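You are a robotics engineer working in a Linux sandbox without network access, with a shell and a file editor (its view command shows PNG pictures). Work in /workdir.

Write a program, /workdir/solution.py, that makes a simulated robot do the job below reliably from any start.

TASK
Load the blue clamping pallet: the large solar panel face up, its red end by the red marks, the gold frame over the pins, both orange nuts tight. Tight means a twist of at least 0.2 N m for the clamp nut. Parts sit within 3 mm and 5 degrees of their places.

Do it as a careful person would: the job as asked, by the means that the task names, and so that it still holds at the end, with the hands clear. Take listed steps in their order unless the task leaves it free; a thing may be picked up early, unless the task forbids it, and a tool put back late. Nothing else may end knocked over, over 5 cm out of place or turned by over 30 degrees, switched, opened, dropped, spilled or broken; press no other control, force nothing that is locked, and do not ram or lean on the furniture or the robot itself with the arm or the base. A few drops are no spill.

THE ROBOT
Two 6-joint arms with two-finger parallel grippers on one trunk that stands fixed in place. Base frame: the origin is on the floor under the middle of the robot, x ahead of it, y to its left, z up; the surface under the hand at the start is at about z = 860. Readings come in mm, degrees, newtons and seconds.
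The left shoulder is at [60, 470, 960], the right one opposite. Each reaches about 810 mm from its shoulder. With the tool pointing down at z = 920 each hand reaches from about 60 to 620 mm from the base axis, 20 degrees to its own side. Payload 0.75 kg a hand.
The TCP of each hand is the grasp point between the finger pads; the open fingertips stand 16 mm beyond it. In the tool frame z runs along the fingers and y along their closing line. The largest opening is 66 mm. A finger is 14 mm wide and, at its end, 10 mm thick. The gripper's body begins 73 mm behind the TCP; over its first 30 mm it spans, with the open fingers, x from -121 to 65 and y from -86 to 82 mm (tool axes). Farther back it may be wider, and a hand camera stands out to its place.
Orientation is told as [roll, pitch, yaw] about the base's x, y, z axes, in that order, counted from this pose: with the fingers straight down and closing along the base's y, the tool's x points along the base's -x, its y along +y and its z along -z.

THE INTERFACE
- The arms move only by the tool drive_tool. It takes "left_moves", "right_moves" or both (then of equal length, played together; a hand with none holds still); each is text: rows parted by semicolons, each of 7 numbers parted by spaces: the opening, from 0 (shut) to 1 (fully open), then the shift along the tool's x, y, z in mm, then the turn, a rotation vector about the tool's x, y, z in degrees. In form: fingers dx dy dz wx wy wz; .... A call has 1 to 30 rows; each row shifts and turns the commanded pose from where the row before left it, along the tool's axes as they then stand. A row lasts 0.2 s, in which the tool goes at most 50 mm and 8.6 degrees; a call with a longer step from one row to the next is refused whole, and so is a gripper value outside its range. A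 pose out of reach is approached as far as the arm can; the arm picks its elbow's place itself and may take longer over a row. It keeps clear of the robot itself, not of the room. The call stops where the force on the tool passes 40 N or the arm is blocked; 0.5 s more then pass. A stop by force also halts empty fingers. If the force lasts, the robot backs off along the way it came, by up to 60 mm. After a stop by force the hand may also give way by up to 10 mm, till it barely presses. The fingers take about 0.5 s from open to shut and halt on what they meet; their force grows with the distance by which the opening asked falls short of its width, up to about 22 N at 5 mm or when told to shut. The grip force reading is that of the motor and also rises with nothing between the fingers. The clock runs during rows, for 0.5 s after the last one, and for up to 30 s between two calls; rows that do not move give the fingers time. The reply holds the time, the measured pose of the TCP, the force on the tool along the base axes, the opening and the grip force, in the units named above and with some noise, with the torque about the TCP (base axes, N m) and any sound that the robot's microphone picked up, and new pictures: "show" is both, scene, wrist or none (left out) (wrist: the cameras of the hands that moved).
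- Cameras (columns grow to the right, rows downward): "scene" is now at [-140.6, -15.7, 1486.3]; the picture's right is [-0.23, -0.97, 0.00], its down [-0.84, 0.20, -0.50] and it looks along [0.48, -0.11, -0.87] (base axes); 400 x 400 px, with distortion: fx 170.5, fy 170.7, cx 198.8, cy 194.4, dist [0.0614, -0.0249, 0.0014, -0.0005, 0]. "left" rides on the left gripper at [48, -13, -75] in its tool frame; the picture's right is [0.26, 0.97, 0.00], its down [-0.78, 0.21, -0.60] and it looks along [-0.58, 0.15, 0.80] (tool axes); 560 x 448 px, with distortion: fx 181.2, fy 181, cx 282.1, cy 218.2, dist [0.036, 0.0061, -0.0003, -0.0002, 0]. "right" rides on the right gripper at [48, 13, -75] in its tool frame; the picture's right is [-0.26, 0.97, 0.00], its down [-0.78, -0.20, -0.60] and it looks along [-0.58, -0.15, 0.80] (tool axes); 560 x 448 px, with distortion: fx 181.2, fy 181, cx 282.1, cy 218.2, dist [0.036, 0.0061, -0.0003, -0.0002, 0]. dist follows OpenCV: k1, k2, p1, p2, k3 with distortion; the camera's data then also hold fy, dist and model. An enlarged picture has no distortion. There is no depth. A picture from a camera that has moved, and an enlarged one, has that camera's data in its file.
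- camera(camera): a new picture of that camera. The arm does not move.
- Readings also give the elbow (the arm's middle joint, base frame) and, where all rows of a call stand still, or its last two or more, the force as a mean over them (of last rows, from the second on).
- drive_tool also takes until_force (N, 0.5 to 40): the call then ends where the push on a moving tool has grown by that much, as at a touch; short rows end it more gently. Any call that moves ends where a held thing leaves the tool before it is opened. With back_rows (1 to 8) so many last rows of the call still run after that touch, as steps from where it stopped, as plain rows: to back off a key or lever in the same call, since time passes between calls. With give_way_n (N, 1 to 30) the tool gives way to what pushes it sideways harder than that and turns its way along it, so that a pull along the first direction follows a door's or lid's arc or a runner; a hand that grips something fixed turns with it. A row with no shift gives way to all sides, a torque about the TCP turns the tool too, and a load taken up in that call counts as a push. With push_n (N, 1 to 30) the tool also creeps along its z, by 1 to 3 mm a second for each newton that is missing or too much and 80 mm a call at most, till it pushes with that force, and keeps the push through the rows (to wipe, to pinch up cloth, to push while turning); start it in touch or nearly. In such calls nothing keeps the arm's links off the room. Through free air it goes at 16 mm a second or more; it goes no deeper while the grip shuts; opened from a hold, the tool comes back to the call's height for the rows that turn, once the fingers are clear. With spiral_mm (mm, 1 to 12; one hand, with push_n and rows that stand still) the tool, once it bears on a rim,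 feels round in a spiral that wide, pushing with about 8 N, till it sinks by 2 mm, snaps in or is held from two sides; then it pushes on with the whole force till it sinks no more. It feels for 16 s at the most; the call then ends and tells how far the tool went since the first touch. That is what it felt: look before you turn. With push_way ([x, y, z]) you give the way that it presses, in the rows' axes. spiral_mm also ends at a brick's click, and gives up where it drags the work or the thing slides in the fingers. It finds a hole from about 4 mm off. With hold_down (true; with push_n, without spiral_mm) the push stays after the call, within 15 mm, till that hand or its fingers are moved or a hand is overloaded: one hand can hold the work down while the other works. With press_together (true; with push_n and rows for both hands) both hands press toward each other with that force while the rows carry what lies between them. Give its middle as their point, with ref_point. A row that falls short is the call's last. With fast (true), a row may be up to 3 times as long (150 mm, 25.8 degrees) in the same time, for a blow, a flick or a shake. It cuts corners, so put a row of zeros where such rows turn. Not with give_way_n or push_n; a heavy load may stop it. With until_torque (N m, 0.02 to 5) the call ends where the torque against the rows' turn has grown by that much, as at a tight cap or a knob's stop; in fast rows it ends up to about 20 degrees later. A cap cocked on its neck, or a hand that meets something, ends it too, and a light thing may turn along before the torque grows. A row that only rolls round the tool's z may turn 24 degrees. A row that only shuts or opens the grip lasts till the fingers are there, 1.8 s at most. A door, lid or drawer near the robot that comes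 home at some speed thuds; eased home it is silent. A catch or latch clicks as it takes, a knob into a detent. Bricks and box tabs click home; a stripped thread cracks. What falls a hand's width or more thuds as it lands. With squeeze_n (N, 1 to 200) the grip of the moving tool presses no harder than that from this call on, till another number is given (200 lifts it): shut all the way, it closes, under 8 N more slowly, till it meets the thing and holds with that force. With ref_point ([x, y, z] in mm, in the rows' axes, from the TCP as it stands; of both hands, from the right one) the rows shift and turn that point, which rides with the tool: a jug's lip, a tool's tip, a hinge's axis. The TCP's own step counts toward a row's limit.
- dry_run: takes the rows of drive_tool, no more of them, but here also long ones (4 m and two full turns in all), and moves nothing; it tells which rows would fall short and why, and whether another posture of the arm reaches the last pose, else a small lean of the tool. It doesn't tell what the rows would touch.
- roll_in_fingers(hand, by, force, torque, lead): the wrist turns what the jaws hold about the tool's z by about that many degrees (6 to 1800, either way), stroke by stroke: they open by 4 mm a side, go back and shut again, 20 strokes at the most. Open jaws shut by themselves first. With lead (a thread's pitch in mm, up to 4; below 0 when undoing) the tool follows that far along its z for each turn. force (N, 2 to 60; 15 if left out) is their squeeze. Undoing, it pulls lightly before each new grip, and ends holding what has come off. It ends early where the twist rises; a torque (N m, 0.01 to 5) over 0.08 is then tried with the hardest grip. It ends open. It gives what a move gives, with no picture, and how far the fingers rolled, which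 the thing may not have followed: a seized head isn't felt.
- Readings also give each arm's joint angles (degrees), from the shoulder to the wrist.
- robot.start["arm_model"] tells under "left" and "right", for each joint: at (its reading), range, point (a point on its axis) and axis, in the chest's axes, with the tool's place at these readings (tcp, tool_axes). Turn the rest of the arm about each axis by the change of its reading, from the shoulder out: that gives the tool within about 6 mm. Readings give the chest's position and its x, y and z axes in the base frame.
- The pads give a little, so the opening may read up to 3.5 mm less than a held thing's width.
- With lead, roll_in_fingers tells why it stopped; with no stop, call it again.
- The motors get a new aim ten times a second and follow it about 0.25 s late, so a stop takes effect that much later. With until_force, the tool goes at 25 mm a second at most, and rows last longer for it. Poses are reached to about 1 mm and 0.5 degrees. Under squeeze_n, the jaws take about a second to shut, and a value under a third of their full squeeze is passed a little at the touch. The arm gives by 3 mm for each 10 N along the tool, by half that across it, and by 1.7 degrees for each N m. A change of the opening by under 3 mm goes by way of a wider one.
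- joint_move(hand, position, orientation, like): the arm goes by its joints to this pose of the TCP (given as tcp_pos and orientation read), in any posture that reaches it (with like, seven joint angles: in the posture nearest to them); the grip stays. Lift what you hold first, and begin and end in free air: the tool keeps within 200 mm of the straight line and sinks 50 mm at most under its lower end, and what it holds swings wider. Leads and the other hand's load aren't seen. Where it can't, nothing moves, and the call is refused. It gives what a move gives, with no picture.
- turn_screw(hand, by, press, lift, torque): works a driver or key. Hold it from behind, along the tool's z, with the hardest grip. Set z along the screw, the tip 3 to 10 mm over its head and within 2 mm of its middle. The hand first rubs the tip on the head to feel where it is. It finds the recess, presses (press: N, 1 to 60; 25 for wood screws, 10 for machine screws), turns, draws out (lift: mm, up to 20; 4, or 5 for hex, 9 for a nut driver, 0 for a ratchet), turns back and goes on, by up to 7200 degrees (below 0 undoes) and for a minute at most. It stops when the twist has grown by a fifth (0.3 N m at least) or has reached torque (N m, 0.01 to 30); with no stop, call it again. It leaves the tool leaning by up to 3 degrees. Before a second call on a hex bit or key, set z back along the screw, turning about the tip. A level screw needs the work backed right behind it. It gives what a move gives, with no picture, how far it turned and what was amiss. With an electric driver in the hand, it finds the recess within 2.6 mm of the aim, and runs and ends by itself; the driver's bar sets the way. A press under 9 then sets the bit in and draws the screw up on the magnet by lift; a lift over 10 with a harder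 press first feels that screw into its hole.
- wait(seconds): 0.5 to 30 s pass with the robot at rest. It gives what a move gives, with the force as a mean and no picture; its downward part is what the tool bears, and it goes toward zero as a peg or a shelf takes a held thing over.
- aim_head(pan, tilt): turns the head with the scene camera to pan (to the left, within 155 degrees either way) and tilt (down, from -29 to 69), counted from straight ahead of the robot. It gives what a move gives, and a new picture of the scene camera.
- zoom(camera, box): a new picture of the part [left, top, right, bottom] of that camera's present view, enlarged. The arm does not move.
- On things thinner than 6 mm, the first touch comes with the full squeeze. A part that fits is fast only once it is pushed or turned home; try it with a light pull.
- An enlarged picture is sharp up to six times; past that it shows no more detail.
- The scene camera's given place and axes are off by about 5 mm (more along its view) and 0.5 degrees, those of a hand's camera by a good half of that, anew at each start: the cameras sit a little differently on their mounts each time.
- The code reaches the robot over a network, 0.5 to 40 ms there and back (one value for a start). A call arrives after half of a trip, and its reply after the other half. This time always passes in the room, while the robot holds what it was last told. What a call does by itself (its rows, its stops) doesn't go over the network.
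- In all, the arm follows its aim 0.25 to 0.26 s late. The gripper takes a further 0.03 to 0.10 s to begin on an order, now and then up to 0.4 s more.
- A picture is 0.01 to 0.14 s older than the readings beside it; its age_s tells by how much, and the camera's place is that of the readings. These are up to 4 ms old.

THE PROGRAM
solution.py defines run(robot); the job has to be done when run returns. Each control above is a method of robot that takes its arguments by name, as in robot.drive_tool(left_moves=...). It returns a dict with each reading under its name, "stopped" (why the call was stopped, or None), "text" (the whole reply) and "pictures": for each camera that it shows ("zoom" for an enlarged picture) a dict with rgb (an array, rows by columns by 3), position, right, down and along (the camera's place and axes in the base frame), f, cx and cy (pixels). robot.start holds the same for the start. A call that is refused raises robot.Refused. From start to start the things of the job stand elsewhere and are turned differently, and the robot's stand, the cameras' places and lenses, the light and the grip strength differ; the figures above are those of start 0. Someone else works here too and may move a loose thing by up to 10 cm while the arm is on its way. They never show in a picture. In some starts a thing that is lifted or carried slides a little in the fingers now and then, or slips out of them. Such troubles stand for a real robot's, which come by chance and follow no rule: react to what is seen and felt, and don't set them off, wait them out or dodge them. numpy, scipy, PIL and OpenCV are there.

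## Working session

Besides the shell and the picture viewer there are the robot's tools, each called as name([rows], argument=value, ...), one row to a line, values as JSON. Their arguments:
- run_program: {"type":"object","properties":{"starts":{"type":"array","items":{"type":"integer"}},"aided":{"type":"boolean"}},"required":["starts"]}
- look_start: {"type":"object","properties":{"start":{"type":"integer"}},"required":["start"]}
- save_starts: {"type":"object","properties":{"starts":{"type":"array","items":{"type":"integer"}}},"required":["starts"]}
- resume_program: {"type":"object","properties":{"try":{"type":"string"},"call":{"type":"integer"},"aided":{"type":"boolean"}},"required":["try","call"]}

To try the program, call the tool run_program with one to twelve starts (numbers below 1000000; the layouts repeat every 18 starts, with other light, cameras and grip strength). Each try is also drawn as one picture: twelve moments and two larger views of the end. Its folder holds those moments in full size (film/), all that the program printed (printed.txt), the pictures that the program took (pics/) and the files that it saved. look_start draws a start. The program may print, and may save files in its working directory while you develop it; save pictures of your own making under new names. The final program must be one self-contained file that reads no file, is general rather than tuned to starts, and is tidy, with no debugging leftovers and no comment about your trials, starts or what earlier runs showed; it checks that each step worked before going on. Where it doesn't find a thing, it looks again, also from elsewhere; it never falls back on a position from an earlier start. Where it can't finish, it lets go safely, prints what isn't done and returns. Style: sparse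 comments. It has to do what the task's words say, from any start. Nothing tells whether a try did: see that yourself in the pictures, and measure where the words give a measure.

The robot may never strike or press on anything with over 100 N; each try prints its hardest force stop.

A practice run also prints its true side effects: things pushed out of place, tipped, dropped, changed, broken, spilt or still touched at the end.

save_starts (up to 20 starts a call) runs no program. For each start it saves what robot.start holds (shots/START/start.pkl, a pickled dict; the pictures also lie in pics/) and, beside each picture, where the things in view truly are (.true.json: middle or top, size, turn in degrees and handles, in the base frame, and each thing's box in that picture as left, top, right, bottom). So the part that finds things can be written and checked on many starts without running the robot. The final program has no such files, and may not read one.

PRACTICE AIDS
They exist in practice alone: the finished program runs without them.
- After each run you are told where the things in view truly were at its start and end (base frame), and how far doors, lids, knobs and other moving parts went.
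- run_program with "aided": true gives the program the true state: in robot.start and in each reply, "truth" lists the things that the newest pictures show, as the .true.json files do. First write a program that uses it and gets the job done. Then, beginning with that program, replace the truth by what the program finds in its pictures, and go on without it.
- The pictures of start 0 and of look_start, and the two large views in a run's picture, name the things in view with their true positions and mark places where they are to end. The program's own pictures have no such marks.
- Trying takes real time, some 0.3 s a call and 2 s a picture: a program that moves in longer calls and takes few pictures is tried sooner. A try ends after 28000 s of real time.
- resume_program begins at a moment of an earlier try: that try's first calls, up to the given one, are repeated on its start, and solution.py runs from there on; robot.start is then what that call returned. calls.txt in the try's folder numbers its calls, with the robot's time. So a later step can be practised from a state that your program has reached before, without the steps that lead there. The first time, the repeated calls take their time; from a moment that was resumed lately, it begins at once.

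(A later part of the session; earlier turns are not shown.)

run_program(starts=[19,21,22,26,33,25], aided=true)

```text
start 19: the program ran to its end; ended at 250 s after 197 calls; force stops 0; side effects: none; picture: runs/039_start19/film.png
truly, at the start (base frame, mm): clamping pallet middle [426.0, 39.0, 878.0], turned -78.0 degrees; large solar panel middle [403.0, -198.0, 872.0], turned 76.0 degrees; clamp frame middle [551.0, 50.0, 864.0], turned 79.0 degrees; clamp nut middle [447.0, 208.0, 867.0], turned -37.0 degrees; clamp nut middle [573.0, 273.0, 867.0], turned -64.0 degrees; ribbed parts board middle [453.0, -185.0, 867.0], turned -116.0 degrees; stopper switch middle [675.0, 200.0, 924.0], turned to 0.0 degrees (shut 0.0, open 90.0); belt switch middle [675.0, 255.0, 924.0], turned to 50.0 degrees (shut 0.0, open 100.0); clamp switch middle [675.0, 145.0, 924.0], turned to 0.0 degrees (shut 0.0, open 90.0); reset button middle [675.0, 90.0, 917.0], slid to -0.0 (shut 0.0, open 4.0); main switch middle [675.0, 35.0, 923.0], turned to 90.0 degrees (shut 0.0, open 90.0); emergency stop button middle [675.0, -30.0, 939.0], slid to 0.0 (shut 0.0, open 8.0); wiping sponge middle [650.0, -122.0, 871.0]; ink pad middle [653.0, -200.0, 865.0], turned -90.0 degrees
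truly, at the end (base frame, mm): clamping pallet middle [426.0, 39.0, 878.0], turned -78.0 degrees; large solar panel middle [467.0, 35.0, 877.0], turned -21.0 degrees; clamp frame middle [551.0, 50.0, 864.0], turned 79.0 degrees; clamp nut middle [447.0, 208.0, 867.0], turned -37.0 degrees; clamp nut middle [573.0, 273.0, 867.0], turned -64.0 degrees; ribbed parts board middle [453.0, -185.0, 867.0], turned -116.0 degrees
truly, parts that move: stopper switch turns from 0 (shut) to 90 (open) degrees: 0 at the start, 0 to 0 on the way, 0 at the end; belt switch turns from 0 (shut) to 100 (open) degrees: 50 at the start, 50 to 50 on the way, 50 at the end; clamp switch turns from 0 (shut) to 90 (open) degrees: 0 at the start, 0 to 0 on the way, 0 at the end; reset button slides from 0 (shut) to 4 (open) mm: -0 at the start, -0 to -0 on the way, -0 at the end; main switch turns from 0 (shut) to 90 (open) degrees: 90 at the start, 90 to 90 on the way, 90 at the end; emergency stop button slides from 0 (shut) to 8 (open) mm: 0 at the start, 0 to 0 on the way, 0 at the end
#45 stopped right stopped in row 26 (right hand): the held thing left the tool; the commanded pose is now the measured one [427.12  19.46 925.02] [14.
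#45 TROUBLE the right arm was stopped: stopped in row 26 (right hand): the held thing left the tool; the commanded pose is now the measured one
#61 TROUBLE the panel is not where it was
#74 TROUBLE the panel is not where it was
#87 TROUBLE the panel is not where it was
#100 TROUBLE the panel is not where it was
#113 TROUBLE the panel is not where it was
#127 TROUBLE the panel is not where it was
#140 TROUBLE the panel is not where it was
#154 TROUBLE the panel is not where it was
#167 TROUBLE the panel is not where it was
#180 TROUBLE the panel is not where it was
#193 TROUBLE the panel is not where it was
Not done: panel, frame, nut, nut. Last trouble: the panel is not where it was.

start 21: the program ran to its end; ended at 715 s after 706 calls; force stops 0; side effects: none; picture: runs/039_start21/film.png
truly, at the start (base frame, mm): clamping pallet middle [373.0, -69.0, 878.0], turned 17.0 degrees; large solar panel middle [308.0, -323.0, 875.0], turned 61.0 degrees; clamp frame middle [411.0, 69.0, 864.0], turned -11.0 degrees; clamp nut middle [395.0, 197.0, 867.0], turned 176.0 degrees; clamp nut middle [461.0, 155.0, 867.0], turned -3.0 degrees; ribbed parts board middle [331.0, -283.0, 867.0], turned -92.0 degrees; stopper switch middle [575.0, 100.0, 924.0], turned to 0.0 degrees (shut 0.0, open 90.0); emergency stop button middle [575.0, -130.0, 939.0], slid to 0.0 (shut 0.0, open 8.0); belt switch middle [575.0, 155.0, 924.0], turned to 50.0 degrees (shut 0.0, open 100.0); clamp switch middle [575.0, 45.0, 924.0], turned to 0.0 degrees (shut 0.0, open 90.0); main switch middle [575.0, -65.0, 923.0], turned to 90.0 degrees (shut 0.0, open 90.0); reset button middle [575.0, -10.0, 917.0], slid to -0.0 (shut 0.0, open 4.0); wiping sponge middle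 [550.0, -222.0, 871.0]; ink pad middle [553.0, -300.0, 865.0], turned -90.0 degrees; rubber stamp middle [555.0, -362.0, 890.0], turned -2.0 degrees
truly, at the end (base frame, mm): clamping pallet middle [475.0, 111.0, 878.0], turned -91.0 degrees; large solar panel middle [475.0, 111.0, 880.0], turned -90.0 degrees; clamp frame middle [475.0, 111.0, 885.0], turned -91.0 degrees; clamp nut middle [466.0, 231.0, 867.0], turned -126.0 degrees; clamp nut middle [473.0, 50.0, 895.0], turned -71.0 degrees; ribbed parts board middle [327.0, -281.0, 867.0], turned -94.0 degrees; rubber stamp middle [555.0, -362.0, 890.0], turned -2.0 degrees; ink pad middle [553.0, -300.0, 865.0], turned -90.0 degrees; wiping sponge middle [550.0, -222.0, 871.0]; belt switch middle [575.0, 155.0, 924.0], turned to 50.0 degrees (shut 0.0, open 100.0); emergency stop button middle [575.0, -130.0, 939.0], slid to 0.0 (shut 0.0, open 8.0); pass bin middle [680.0, -315.0, 877.0], turned -90.0 degrees
truly, parts that move: stopper switch turns from 0 (shut) to 90 (open) degrees: 0 at the start, 0 to 0 on the way, 0 at the end; emergency stop button slides from 0 (shut) to 8 (open) mm: 0 at the start, 0 to 0 on the way, 0 at the end; belt switch turns from 0 (shut) to 100 (open) degrees: 50 at the start, 50 to 50 on the way, 50 at the end; clamp switch turns from 0 (shut) to 90 (open) degrees: 0 at the start, 0 to 0 on the way, 0 at the end; main switch turns from 0 (shut) to 90 (open) degrees: 90 at the start, 90 to 90 on the way, 90 at the end; reset button slides from 0 (shut) to 4 (open) mm: -0 at the start, -0 to -0 on the way, -0 at the end; supplies cupboard door turns from 0 (shut) to 110 (open) degrees: 0 at the start, 0 to 0 on the way, 0 at the end; test button slides from 0 (shut) to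 4 (open) mm: -0 at the start, -0 to -0 on the way, -0 at the end
tw push 3 thr 0.26 dq 6 T -0.16 fz 2 w 23.6 tip 7.4 pal -6 nut 1 dt 2.1 stopped in row 6 (left hand): the torque grew by the amount asked; the
#485 tw push 3 thr 0.30 dq 11 T -0.20 fz 3 w 23.7 tip 7.1 pal -10 nut 0 dt 2.7 stopped in row 8 (left hand): the torque grew by the amount asked; the
#488 TROUBLE the nut is not where it was
#548 tw push 3 thr 0.10 dq 7 T -0.12 fz -1 w 23.8 tip 5.7 pal -1 nut 0 dt 2.1 stopped in row 6 (left hand): the torque grew by the amount asked; the
#550 tw push 3 thr 0.14 dq 4 T -0.23 fz -3 w 23.8 tip 6.2 pal -2 nut 0 dt 1.8 stopped in row 6 (left hand): the torque grew by the amount asked; the
#552 tw push 3 thr 0.18 dq 8 T -0.20 fz -3 w 23.8 tip 5.8 pal -6 nut -1 dt 2.0 stopped in row 7 (left hand): the torque grew by the amount asked; the
#554 tw push 3 thr 0.22 dq 9 T -0.09 fz -2 w 23.4 tip 6.0 pal -8 nut 0 dt 2.3 stopped in row 7 (left hand): the torque grew by the amount asked; the
#557 TROUBLE the nut is not where it was
#601 tw push 3 thr 0.10 dq 8 T -0.10 fz 0 w 23.5 tip 6.2 pal -1 nut 1 dt 2.2 stopped in row 7 (left hand): the torque grew by the amount asked; the
#603 tw push 3 thr 0.14 dq 4 T -0.17 fz 1 w 23.5 tip 5.9 pal -2 nut 0 dt 1.9 stopped in row 6 (left hand): the torque grew by the amount asked; the
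#605 tw push 3 thr 0.18 dq 9 T -0.07 fz 1 w 23.5 tip 6.1 pal -7 nut 0 dt 2.6 stopped in row 7 (left hand): the torque grew by the amount asked; the
#609 tw push 3 thr 0.22 dq 6 T -0.18 fz 1 w 23.5 tip 5.8 pal -5 nut -1 dt 5.2 stopped in row 6 (left hand): the torque grew by the amount asked; the
#611 tw push 3 thr 0.26 dq 8 T -0.16 fz -0 w 23.9 tip 5.4 pal -7 nut 0 dt 2.2 stopped in row 7 (left hand): the torque grew by the amount asked; the
#615 tw push 3 thr 0.30 dq 11 T -0.13 fz -0 w 24.1 tip 6.2 pal -10 nut 0 dt 4.1 stopped in row 8 (left hand): the torque grew by the amount asked; the
#624 tw push 5 thr 0.34 dq 18 T -0.08 fz -2 w 24.8 tip 4.9 pal 2 nut 0 dt 6.1 stopped in row 10 (left hand): the torque grew by the amount asked; th
#626 tw push 5 thr 0.38 dq 8 T -0.08 fz -3 w 25.4 tip 5.2 pal 2 nut -2 dt 2.6 stopped in row 7 (left hand): the torque grew by the amount asked; the
#626 TIGHT 1.0 0.04
#630 TROUBLE the nut is not on its stud
#646 TROUBLE the nut cannot be found
#658 TROUBLE the nut cannot be found
#670 TROUBLE the nut cannot be found
#682 TROUBLE the nut cannot be found
#694 TROUBLE the nut cannot be found
#706 TROUBLE the nut cannot be found
Not done: nut. Last trouble: the nut cannot be found.

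start 22: the program ran to its end; ended at 774 s after 743 calls; force stops 0; side effects: none; picture: runs/039_start22/film.png
truly, at the start (base frame, mm): clamping pallet middle [552.0, -3.0, 878.0], turned -124.0 degrees; large solar panel middle [457.0, -212.0, 871.0], turned -21.0 degrees; clamp frame middle [565.0, 171.0, 864.0], turned 179.0 degrees; clamp nut middle [489.0, 254.0, 867.0], turned 125.0 degrees; clamp nut middle [423.0, 270.0, 867.0], turned -144.0 degrees; ribbed parts board middle [504.0, -215.0, 867.0], turned -88.0 degrees
truly, at the end (base frame, mm): clamping pallet middle [392.0, 121.0, 878.0], turned -96.0 degrees; large solar panel middle [392.0, 121.0, 880.0], turned -96.0 degrees; clamp frame middle [393.0, 121.0, 885.0], turned -97.0 degrees; clamp nut middle [386.0, 60.0, 896.0], turned -122.0 degrees; clamp nut middle [399.0, 182.0, 896.0], turned 150.0 degrees; ribbed parts board middle [502.0, -219.0, 867.0], turned -88.0 degrees
truly, parts that move: belt switch turns from 0 (shut) to 100 (open) degrees: 50 at the start, 50 to 50 on the way, 50 at the end; stopper switch turns from 0 (shut) to 90 (open) degrees: 0 at the start, 0 to 0 on the way, 0 at the end; emergency stop button slides from 0 (shut) to 8 (open) mm: 0 at the start, 0 to 0 on the way, 0 at the end; main switch turns from 0 (shut) to 90 (open) degrees: 90 at the start, 90 to 90 on the way, 90 at the end; reset button slides from 0 (shut) to 4 (open) mm: -0 at the start, -0 to -0 on the way, -0 at the end; clamp switch turns from 0 (shut) to 90 (open) degrees: 0 at the start, 0 to 0 on the way, 0 at the end; supplies cupboard door turns from 0 (shut) to 110 (open) degrees: 0 at the start, 0 to 0 on the way, 0 at the end; test button slides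 from 0 (shut) to 4 (open) mm: -0 at the start, -0 to -0 on the way, -0 at the end
#207 TROUBLE the nut is not where it was
#363 tw push 3 thr 0.10 dq 2 T 0.00 fz -1 w 24.0 tip 6.9 pal 0 nut -2 dt 1.7 stopped in row 6 (left hand): the torque grew by the amount asked; the
#371 tw push 3 thr 0.14 dq 3 T 0.15 fz 1 w 23.7 tip 6.0 pal -1 nut -2 dt 1.8 stopped in row 6 (left hand): the torque grew by the amount asked; the
#373 tw push 3 thr 0.18 dq 20 T -0.05 fz 0 w 23.9 tip 4.6 pal -6 nut -12 dt 3.6 stopped in row 11 (left hand): the torque grew by the amount asked; th
#392 tw push 7 thr 0.22 dq 3 T -0.08 fz -4 w 23.9 tip 7.8 pal -3 nut 0 dt 1.8 stopped in row 6 (left hand): the torque grew by the amount asked; the
#394 tw push 7 thr 0.26 dq 14 T 0.02 fz 2 w 24.1 tip 7.2 pal -8 nut -6 dt 3.2 stopped in row 10 (left hand): the torque grew by the amount asked; th
#418 tw push 11 thr 0.30 dq 23 T -0.07 fz 3 w 23.8 tip 0.9 pal -6 nut 0 dt 5.1 stopped in row 11 (left hand): the torque grew by the amount asked; th
#440 TIGHT 1.0 0.04
#593 tw push 3 thr 0.10 dq 5 T -0.18 fz 3 w 24.1 tip 6.5 pal -3 nut -2 dt 1.8 stopped in row 6 (left hand): the torque grew by the amount asked; the
#619 TROUBLE the pallet is not where it was
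#635 TROUBLE the pallet cannot be found
#647 TROUBLE the pallet cannot be found
#659 TROUBLE the pallet cannot be found
#671 TROUBLE the pallet cannot be found
#683 TROUBLE the pallet cannot be found
#695 TROUBLE the pallet cannot be found
#707 TROUBLE the pallet cannot be found
#719 TROUBLE the pallet cannot be found
#731 TROUBLE the pallet cannot be found
#743 TROUBLE the pallet cannot be found
Not done: nut. Last trouble: the pallet cannot be found.

start 26: the program ran to its end; ended at 929 s after 853 calls; force stops 0; side effects: none; picture: runs/039_start26/film.png
truly, at the start (base frame, mm): clamping pallet middle [471.0, -78.0, 878.0], turned -103.0 degrees; large solar panel middle [449.0, -280.0, 869.0], turned 99.0 degrees; clamp frame middle [508.0, 84.0, 864.0], turned -9.0 degrees; clamp nut middle [445.0, 210.0, 867.0], turned 85.0 degrees; ribbed parts board middle [513.0, -289.0, 867.0], turned -67.0 degrees; emergency stop button middle [675.0, -130.0, 939.0], slid to 0.0 (shut 0.0, open 8.0); wiping sponge middle [650.0, -222.0, 871.0]; main switch middle [675.0, -65.0, 923.0], turned to 90.0 degrees (shut 0.0, open 90.0); ink pad middle [653.0, -300.0, 865.0], turned -90.0 degrees; rubber stamp middle [655.0, -362.0, 890.0], turned -2.0 degrees
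truly, at the end (base frame, mm): clamping pallet middle [524.0, 222.0, 878.0], turned 104.0 degrees; large solar panel middle [524.0, 222.0, 880.0], turned 104.0 degrees; clamp frame middle [523.0, 221.0, 885.0], turned 104.0 degrees; clamp nut middle [509.0, 281.0, 895.0], turned 102.0 degrees; clamp nut middle [509.0, 124.0, 867.0], turned -102.0 degrees; ribbed parts board middle [513.0, -289.0, 867.0], turned -67.0 degrees; rubber stamp middle [655.0, -362.0, 890.0], turned -2.0 degrees; ink pad middle [653.0, -300.0, 865.0], turned -90.0 degrees
truly, parts that move: emergency stop button slides from 0 (shut) to 8 (open) mm: 0 at the start, 0 to 0 on the way, 0 at the end; main switch turns from 0 (shut) to 90 (open) degrees: 90 at the start, 90 to 90 on the way, 90 at the end; stopper switch turns from 0 (shut) to 90 (open) degrees: 0 at the start, 0 to 0 on the way, 0 at the end; belt switch turns from 0 (shut) to 100 (open) degrees: 50 at the start, 50 to 50 on the way, 50 at the end; supplies cupboard door turns from 0 (shut) to 110 (open) degrees: 0 at the start, 0 to 0 on the way, 0 at the end; clamp switch turns from 0 (shut) to 90 (open) degrees: 0 at the start, 0 to 0 on the way, 0 at the end; reset button slides from 0 (shut) to 4 (open) mm: -0 at the start, -0 to -0 on the way, -0 at the end; test button slides from 0 (shut) to 4 (open) mm: -0 at the start, -0 to -0 on the way, -0 at the end
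e tool; the commanded pose is now the measured one
#654 tw push 3 thr 0.10 dq 3 T -0.21 fz 0 w 23.8 tip 7.7 pal 0 nut -1 dt 1.6 stopped in row 6 (left hand): the torque grew by the amount asked; the
#656 tw push 3 thr 0.14 dq 1 T -0.15 fz -1 w 23.9 tip 8.4 pal 0 nut 0 dt 1.6 stopped in row 6 (left hand): the torque grew by the amount asked; the
#658 tw push 3 thr 0.18 dq 1 T -0.13 fz -0 w 23.9 tip 8.3 pal 1 nut -1 dt 1.7 stopped in row 6 (left hand): the torque grew by the amount asked; the
#660 tw push 3 thr 0.22 dq 1 T -0.09 fz 0 w 23.5 tip 7.8 pal 0 nut 0 dt 1.6 stopped in row 6 (left hand): the torque grew by the amount asked; the
#668 tw push 3 thr 0.26 dq 7 T -0.02 fz -1 w 0.0 tip 5.9 pal -3 nut 0 dt 2.1 stopped in row 6 (left hand): the held thing left the tool; the comman
#676 TROUBLE the pallet is not where it was
#717 tw push 3 thr 0.10 dq 2 T -0.21 fz 1 w 23.6 tip 7.2 pal 0 nut 1 dt 1.5 stopped in row 6 (left hand): the torque grew by the amount asked; the
#719 tw push 3 thr 0.14 dq 7 T -0.23 fz -0 w 23.6 tip 7.7 pal -5 nut 0 dt 2.0 stopped in row 7 (left hand): the torque grew by the amount asked; the
#721 tw push 3 thr 0.18 dq 2 T -0.15 fz 0 w 23.7 tip 6.7 pal 0 nut -1 dt 1.7 stopped in row 6 (left hand): the torque grew by the amount asked; the
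#723 tw push 3 thr 0.22 dq 2 T -0.16 fz -1 w 23.7 tip 7.4 pal 0 nut 0 dt 1.7 stopped in row 6 (left hand): the torque grew by the amount asked; the
#725 tw push 3 thr 0.26 dq 4 T 0.05 fz 0 w 23.6 tip 7.1 pal 0 nut -4 dt 1.8 stopped in row 6 (left hand): the torque grew by the amount asked; the
#733 tw push 3 thr 0.30 dq 10 T -0.01 fz -1 w 0.2 tip 6.2 pal -3 nut 0 dt 2.2 stopped in row 7 (left hand): the held thing left the tool; the comman
#744 TROUBLE the pallet is not where it was
#782 tw push 3 thr 0.10 dq 1 T 0.00 fz -1 w 23.8 tip 7.4 pal -2 nut 0 dt 1.5 stopped in row 5 (left hand): the torque grew by the amount asked; the
#784 tw push 3 thr 0.14 dq 4 T 0.04 fz -0 w 23.6 tip 7.0 pal -4 nut -4 dt 2.6 stopped in row 6 (left hand): the torque grew by the amount asked; the
#786 tw push 3 thr 0.18 dq 18 T -0.17 fz 0 w 23.8 tip 7.0 pal -13 nut -1 dt 3.5 stopped in row 10 (left hand): the torque grew by the amount asked; th
#789 TROUBLE the nut is not on its stud
#805 TROUBLE the nut cannot be found
#817 TROUBLE the nut cannot be found
#829 TROUBLE the nut cannot be found
#841 TROUBLE the nut cannot be found
#853 TROUBLE the nut cannot be found
Not done: nut, nut. Last trouble: the nut cannot be found.

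start 33: the program ran to its end; ended at 582 s after 590 calls; force stops 1, the hardest at 40 N; side effects: none; picture: runs/039_start33/film.png
truly, at the start (base frame, mm): clamping pallet middle [401.0, -69.0, 878.0], turned 64.0 degrees; large solar panel middle [340.0, -281.0, 866.0], turned 65.0 degrees; clamp frame middle [386.0, 103.0, 864.0], turned 14.0 degrees; clamp nut middle [265.0, 230.0, 867.0], turned 162.0 degrees; clamp nut middle [455.0, 251.0, 867.0], turned 51.0 degrees; belt switch middle [575.0, 155.0, 924.0], turned to 50.0 degrees (shut 0.0, open 100.0); stopper switch middle [575.0, 100.0, 924.0], turned to 0.0 degrees (shut 0.0, open 90.0); clamp switch middle [575.0, 45.0, 924.0], turned to 0.0 degrees (shut 0.0, open 90.0); ribbed parts board middle [393.0, -299.0, 867.0], turned -114.0 degrees; emergency stop button middle [575.0, -130.0, 939.0], slid to 0.0 (shut 0.0, open 8.0); main switch middle [575.0, -65.0, 923.0], turned to 90.0 degrees (shut 0.0, open 90.0); reset button middle [575.0, -10.0, 917.0], slid to -0.0 (shut 0.0, open 4.0); wiping sponge middle [550.0, -222.0, 871.0]; ink pad middle [553.0, -300.0, 865.0], turned -90.0 degrees; rubber stamp middle [555.0, -362.0, 890.0], turned -2.0 degrees
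truly, at the end (base frame, mm): clamping pallet middle [387.0, 67.0, 878.0], turned -10.0 degrees; large solar panel middle [387.0, 67.0, 880.0], turned -10.0 degrees; clamp frame middle [387.0, 67.0, 885.0], turned -10.0 degrees; clamp nut middle [447.0, 56.0, 896.0], turned 24.0 degrees; clamp nut middle [455.0, 251.0, 867.0], turned 51.0 degrees; ribbed parts board middle [393.0, -298.0, 867.0], turned -114.0 degrees; rubber stamp middle [555.0, -362.0, 890.0], turned -2.0 degrees; ink pad middle [553.0, -300.0, 865.0], turned -90.0 degrees; wiping sponge middle [550.0, -222.0, 871.0]; belt switch middle [575.0, 155.0, 924.0], turned to 50.0 degrees (shut 0.0, open 100.0)
truly, parts that move: belt switch turns from 0 (shut) to 100 (open) degrees: 50 at the start, 50 to 50 on the way, 50 at the end; stopper switch turns from 0 (shut) to 90 (open) degrees: 0 at the start, 0 to 0 on the way, 0 at the end; clamp switch turns from 0 (shut) to 90 (open) degrees: 0 at the start, 0 to 0 on the way, 0 at the end; emergency stop button slides from 0 (shut) to 8 (open) mm: 0 at the start, 0 to 0 on the way, 0 at the end; main switch turns from 0 (shut) to 90 (open) degrees: 90 at the start, 90 to 90 on the way, 90 at the end; reset button slides from 0 (shut) to 4 (open) mm: -0 at the start, -0 to -0 on the way, -0 at the end; supplies cupboard door turns from 0 (shut) to 110 (open) degrees: 0 at the start, 0 to 0 on the way, 0 at the end; test button slides from 0 (shut) to 4 (open) mm: -0 at the start, -0 to -0 on the way, -0 at the end
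#83 stopped right stopped in row 1 (right hand): the force on the tool passed its limit at 40 N (the readings are from after the stop); the commanded
#83 TROUBLE the right arm was stopped: stopped in row 1 (right hand): the force on the tool passed its limit at 40 N (the readings are from after the
#404 tw push 3 thr 0.10 dq 3 T -0.10 fz 0 w 23.5 tip 5.1 pal -1 nut 0 dt 1.7 stopped in row 6 (left hand): the torque grew by the amount asked; the
#406 tw push 3 thr 0.14 dq 13 T -0.11 fz 0 w 23.6 tip 5.6 pal -3 nut -6 dt 3.4 stopped in row 9 (left hand): the torque grew by the amount asked; the
#408 tw push 3 thr 0.18 dq 5 T -0.17 fz -0 w 23.8 tip 5.0 pal -2 nut -1 dt 1.8 stopped in row 7 (left hand): the torque grew by the amount asked; the
#410 tw push 3 thr 0.22 dq 8 T -0.20 fz 0 w 23.7 tip 7.1 pal -4 nut -3 dt 2.1 stopped in row 7 (left hand): the torque grew by the amount asked; the
#412 tw push 3 thr 0.26 dq 14 T -0.21 fz 0 w 24.2 tip 6.8 pal -7 nut -6 dt 3.3 stopped in row 10 (left hand): the torque grew by the amount asked; th
#414 TROUBLE the pallet is not where it was
#465 tw push 3 thr 0.10 dq 1 T -0.14 fz -4 w 24.1 tip 7.2 pal -1 nut 0 dt 1.5 stopped in row 5 (left hand): the torque grew by the amount asked; the
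#467 tw push 3 thr 0.14 dq 2 T -0.07 fz -8 w 24.1 tip 6.9 pal -3 nut 1 dt 1.7 stopped in row 6 (left hand): the torque grew by the amount asked; the
#469 tw push 3 thr 0.18 dq 4 T -0.05 fz -6 w 24.1 tip 7.0 pal -2 nut -1 dt 1.8 stopped in row 6 (left hand): the torque grew by the amount asked; the
#471 tw push 3 thr 0.22 dq 19 T -0.21 fz -3 w 23.5 tip 6.3 pal -4 nut -1 dt 3.1 stopped in row 11 (left hand): the torque grew by the amount asked; th
#473 tw push 3 thr 0.26 dq 9 T -0.13 fz -3 w 23.8 tip 6.6 pal -6 nut -1 dt 2.3 stopped in row 7 (left hand): the torque grew by the amount asked; the
#475 tw push 3 thr 0.30 dq 12 T -0.16 fz -3 w 24.2 tip 6.5 pal -9 nut -1 dt 2.9 stopped in row 8 (left hand): the torque grew by the amount asked; the
#478 TROUBLE the nut is not on its stud
#494 TROUBLE the nut cannot be found
#506 TROUBLE the nut cannot be found
#518 TROUBLE the nut cannot be found
#530 TROUBLE the nut cannot be found
#542 TROUBLE the nut cannot be found
#554 TROUBLE the nut cannot be found
#566 TROUBLE the nut cannot be found
#578 TROUBLE the nut cannot be found
#590 TROUBLE the nut cannot be found
Not done: nut, nut. Last trouble: the nut cannot be found.

start 25: the program ran to its end; ended at 871 s after 791 calls; force stops 0; side effects: cp frame is still touched; cp nut1 is still touched; picture: runs/039_start25/film.png
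truly, at the start (base frame, mm): clamping pallet middle [323.0, -24.0, 878.0], turned -77.0 degrees; large solar panel middle [471.0, -213.0, 861.0], turned -93.0 degrees; clamp frame middle [399.0, 165.0, 864.0], turned -12.0 degrees; clamp nut middle [346.0, 281.0, 867.0], turned 21.0 degrees; clamp nut middle [409.0, 273.0, 867.0], turned 26.0 degrees; ribbed parts board middle [360.0, -210.0, 867.0], turned -90.0 degrees; belt switch middle [575.0, 205.0, 924.0], turned to 50.0 degrees (shut 0.0, open 100.0); emergency stop button middle [575.0, -80.0, 939.0], slid to 0.0 (shut 0.0, open 8.0); main switch middle [575.0, -15.0, 923.0], turned to 90.0 degrees (shut 0.0, open 90.0); stopper switch middle [575.0, 150.0, 924.0], turned to 0.0 degrees (shut 0.0, open 90.0); reset button middle [575.0, 40.0, 917.0], slid to -0.0 (shut 0.0, open 4.0); clamp switch middle [575.0, 95.0, 924.0], turned to 0.0 degrees (shut 0.0, open 90.0); wiping sponge middle [550.0, -172.0, 871.0]; ink pad middle [553.0, -250.0, 865.0], turned -90.0 degrees; rubber stamp middle [555.0, -312.0, 890.0], turned -2.0 degrees
truly, at the end (base frame, mm): clamping pallet middle [346.0, 15.0, 878.0], turned 172.0 degrees; large solar panel middle [345.0, 16.0, 879.0], turned 171.0 degrees; clamp frame middle [346.0, 15.0, 885.0], turned 171.0 degrees; clamp nut middle [286.0, 24.0, 896.0], turned 50.0 degrees; clamp nut middle [406.0, 7.0, 896.0], turned -12.0 degrees; emergency stop button middle [575.0, -80.0, 939.0], slid to 0.0 (shut 0.0, open 8.0); stopper switch middle [575.0, 150.0, 924.0], turned to 0.0 degrees (shut 0.0, open 90.0); ribbed parts board middle [360.0, -210.0, 867.0], turned -90.0 degrees; wiping sponge middle [550.0, -172.0, 871.0]; belt switch middle [575.0, 205.0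, 924.0], turned to 50.0 degrees (shut 0.0, open 100.0); ink pad middle [553.0, -250.0, 865.0], turned -90.0 degrees; antistatic brush middle [692.0, -172.0, 869.0], turned 10.0 degrees; rubber stamp middle [555.0, -312.0, 890.0], turned -2.0 degrees; cracked solar panel middle [750.0, -70.0, 861.0], turned -70.0 degrees; pass bin middle [680.0, -265.0, 877.0], turned -90.0 degrees; test button middle [771.0, 165.0, 905.0], slid to -0.0 (shut 0.0, open 4.0)
truly, parts that move: belt switch turns from 0 (shut) to 100 (open) degrees: 50 at the start, 50 to 50 on the way, 50 at the end; emergency stop button slides from 0 (shut) to 8 (open) mm: 0 at the start, 0 to 0 on the way, 0 at the end; main switch turns from 0 (shut) to 90 (open) degrees: 90 at the start, 90 to 90 on the way, 90 at the end; stopper switch turns from 0 (shut) to 90 (open) degrees: 0 at the start, 0 to 0 on the way, 0 at the end; reset button slides from 0 (shut) to 4 (open) mm: -0 at the start, -0 to -0 on the way, -0 at the end; clamp switch turns from 0 (shut) to 90 (open) degrees: 0 at the start, 0 to 0 on the way, 0 at the end; test button slides from 0 (shut) to 4 (open) mm: -0 at the start, -0 to -0 on the way, -0 at the end
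#329 tw push 3 thr 0.10 dq 3 T -0.15 fz -5 w 23.6 tip 5.5 pal 0 nut -1 dt 1.7 stopped in row 6 (left hand): the torque grew by the amount asked; the
#331 tw push 3 thr 0.14 dq 4 T -0.10 fz -4 w 23.6 tip 5.6 pal 0 nut -4 dt 1.8 stopped in row 6 (left hand): the torque grew by the amount asked; the
#333 tw push 3 thr 0.18 dq 19 T -0.04 fz 0 w 23.7 tip 5.8 pal -1 nut -16 dt 3.5 stopped in row 11 (left hand): the torque grew by the amount asked; th
#340 tw push 5 thr 0.22 dq 13 T 0.01 fz -1 w 24.2 tip 3.0 pal -4 nut -8 dt 4.8 stopped in row 10 (left hand): the torque grew by the amount asked; th
#358 tw push 9 thr 0.26 dq 9 T -0.15 fz 2 w 25.0 tip 4.1 pal -8 nut -1 dt 3.5 stopped in row 7 (left hand): the torque grew by the amount asked; the
#362 tw push 9 thr 0.30 dq 14 T -0.09 fz 4 w 25.0 tip 5.6 pal -14 nut 0 dt 4.5 stopped in row 9 (left hand): the torque grew by the amount asked; the
#371 tw push 11 thr 0.34 dq 23 T -0.05 fz 5 w 0.1 tip 11.7 pal -17 nut 1 dt 6.1 stopped in row 11 (left hand): the held thing left the tool; the comma
#371 TIGHT 1.0 0.04
#374 TROUBLE the pallet is not where it was
#558 tw push 3 thr 0.10 dq 7 T -0.11 fz -2 w 23.3 tip 1.9 pal 0 nut -1 dt 2.2 stopped in row 6 (left hand): the torque grew by the amount asked; the
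#574 tw push 3 thr 0.14 dq 10 T -0.14 fz 0 w 23.7 tip 3.5 pal -1 nut -9 dt 2.8 stopped in row 8 (left hand): the torque grew by the amount asked; the
#594 tw push 3 thr 0.18 dq 9 T -0.18 fz -1 w 23.9 tip 3.3 pal -1 nut -8 dt 2.6 stopped in row 7 (left hand): the torque grew by the amount asked; the
#625 tw push 3 thr 0.22 dq 21 T -0.21 fz 6 w 24.2 tip 2.3 pal -1 nut -20 dt 4.1 stopped in row 11 (left hand): the torque grew by the amount asked; th
#667 tw push 3 thr 0.26 dq 10 T -0.14 fz 1 w 24.0 tip 2.9 pal -1 nut -8 dt 2.4 stopped in row 8 (left hand): the torque grew by the amount asked; the
#711 tw push 5 thr 0.30 dq 11 T -0.12 fz 8 w 23.9 tip 2.8 pal -4 nut -8 dt 3.1 stopped in row 9 (left hand): the torque grew by the amount asked; the
#727 tw push 5 thr 0.34 dq 12 T -0.11 fz 10 w 23.6 tip 5.0 pal -9 nut 1 dt 3.4 stopped in row 9 (left hand): the torque grew by the amount asked; the
#791 tw push 11 thr 0.38 dq 22 T -0.11 fz 5 w 23.7 tip -3.3 pal 0 nut 0 dt 4.2 stopped in row 11 (left hand): the torque grew by the amount asked; th
```

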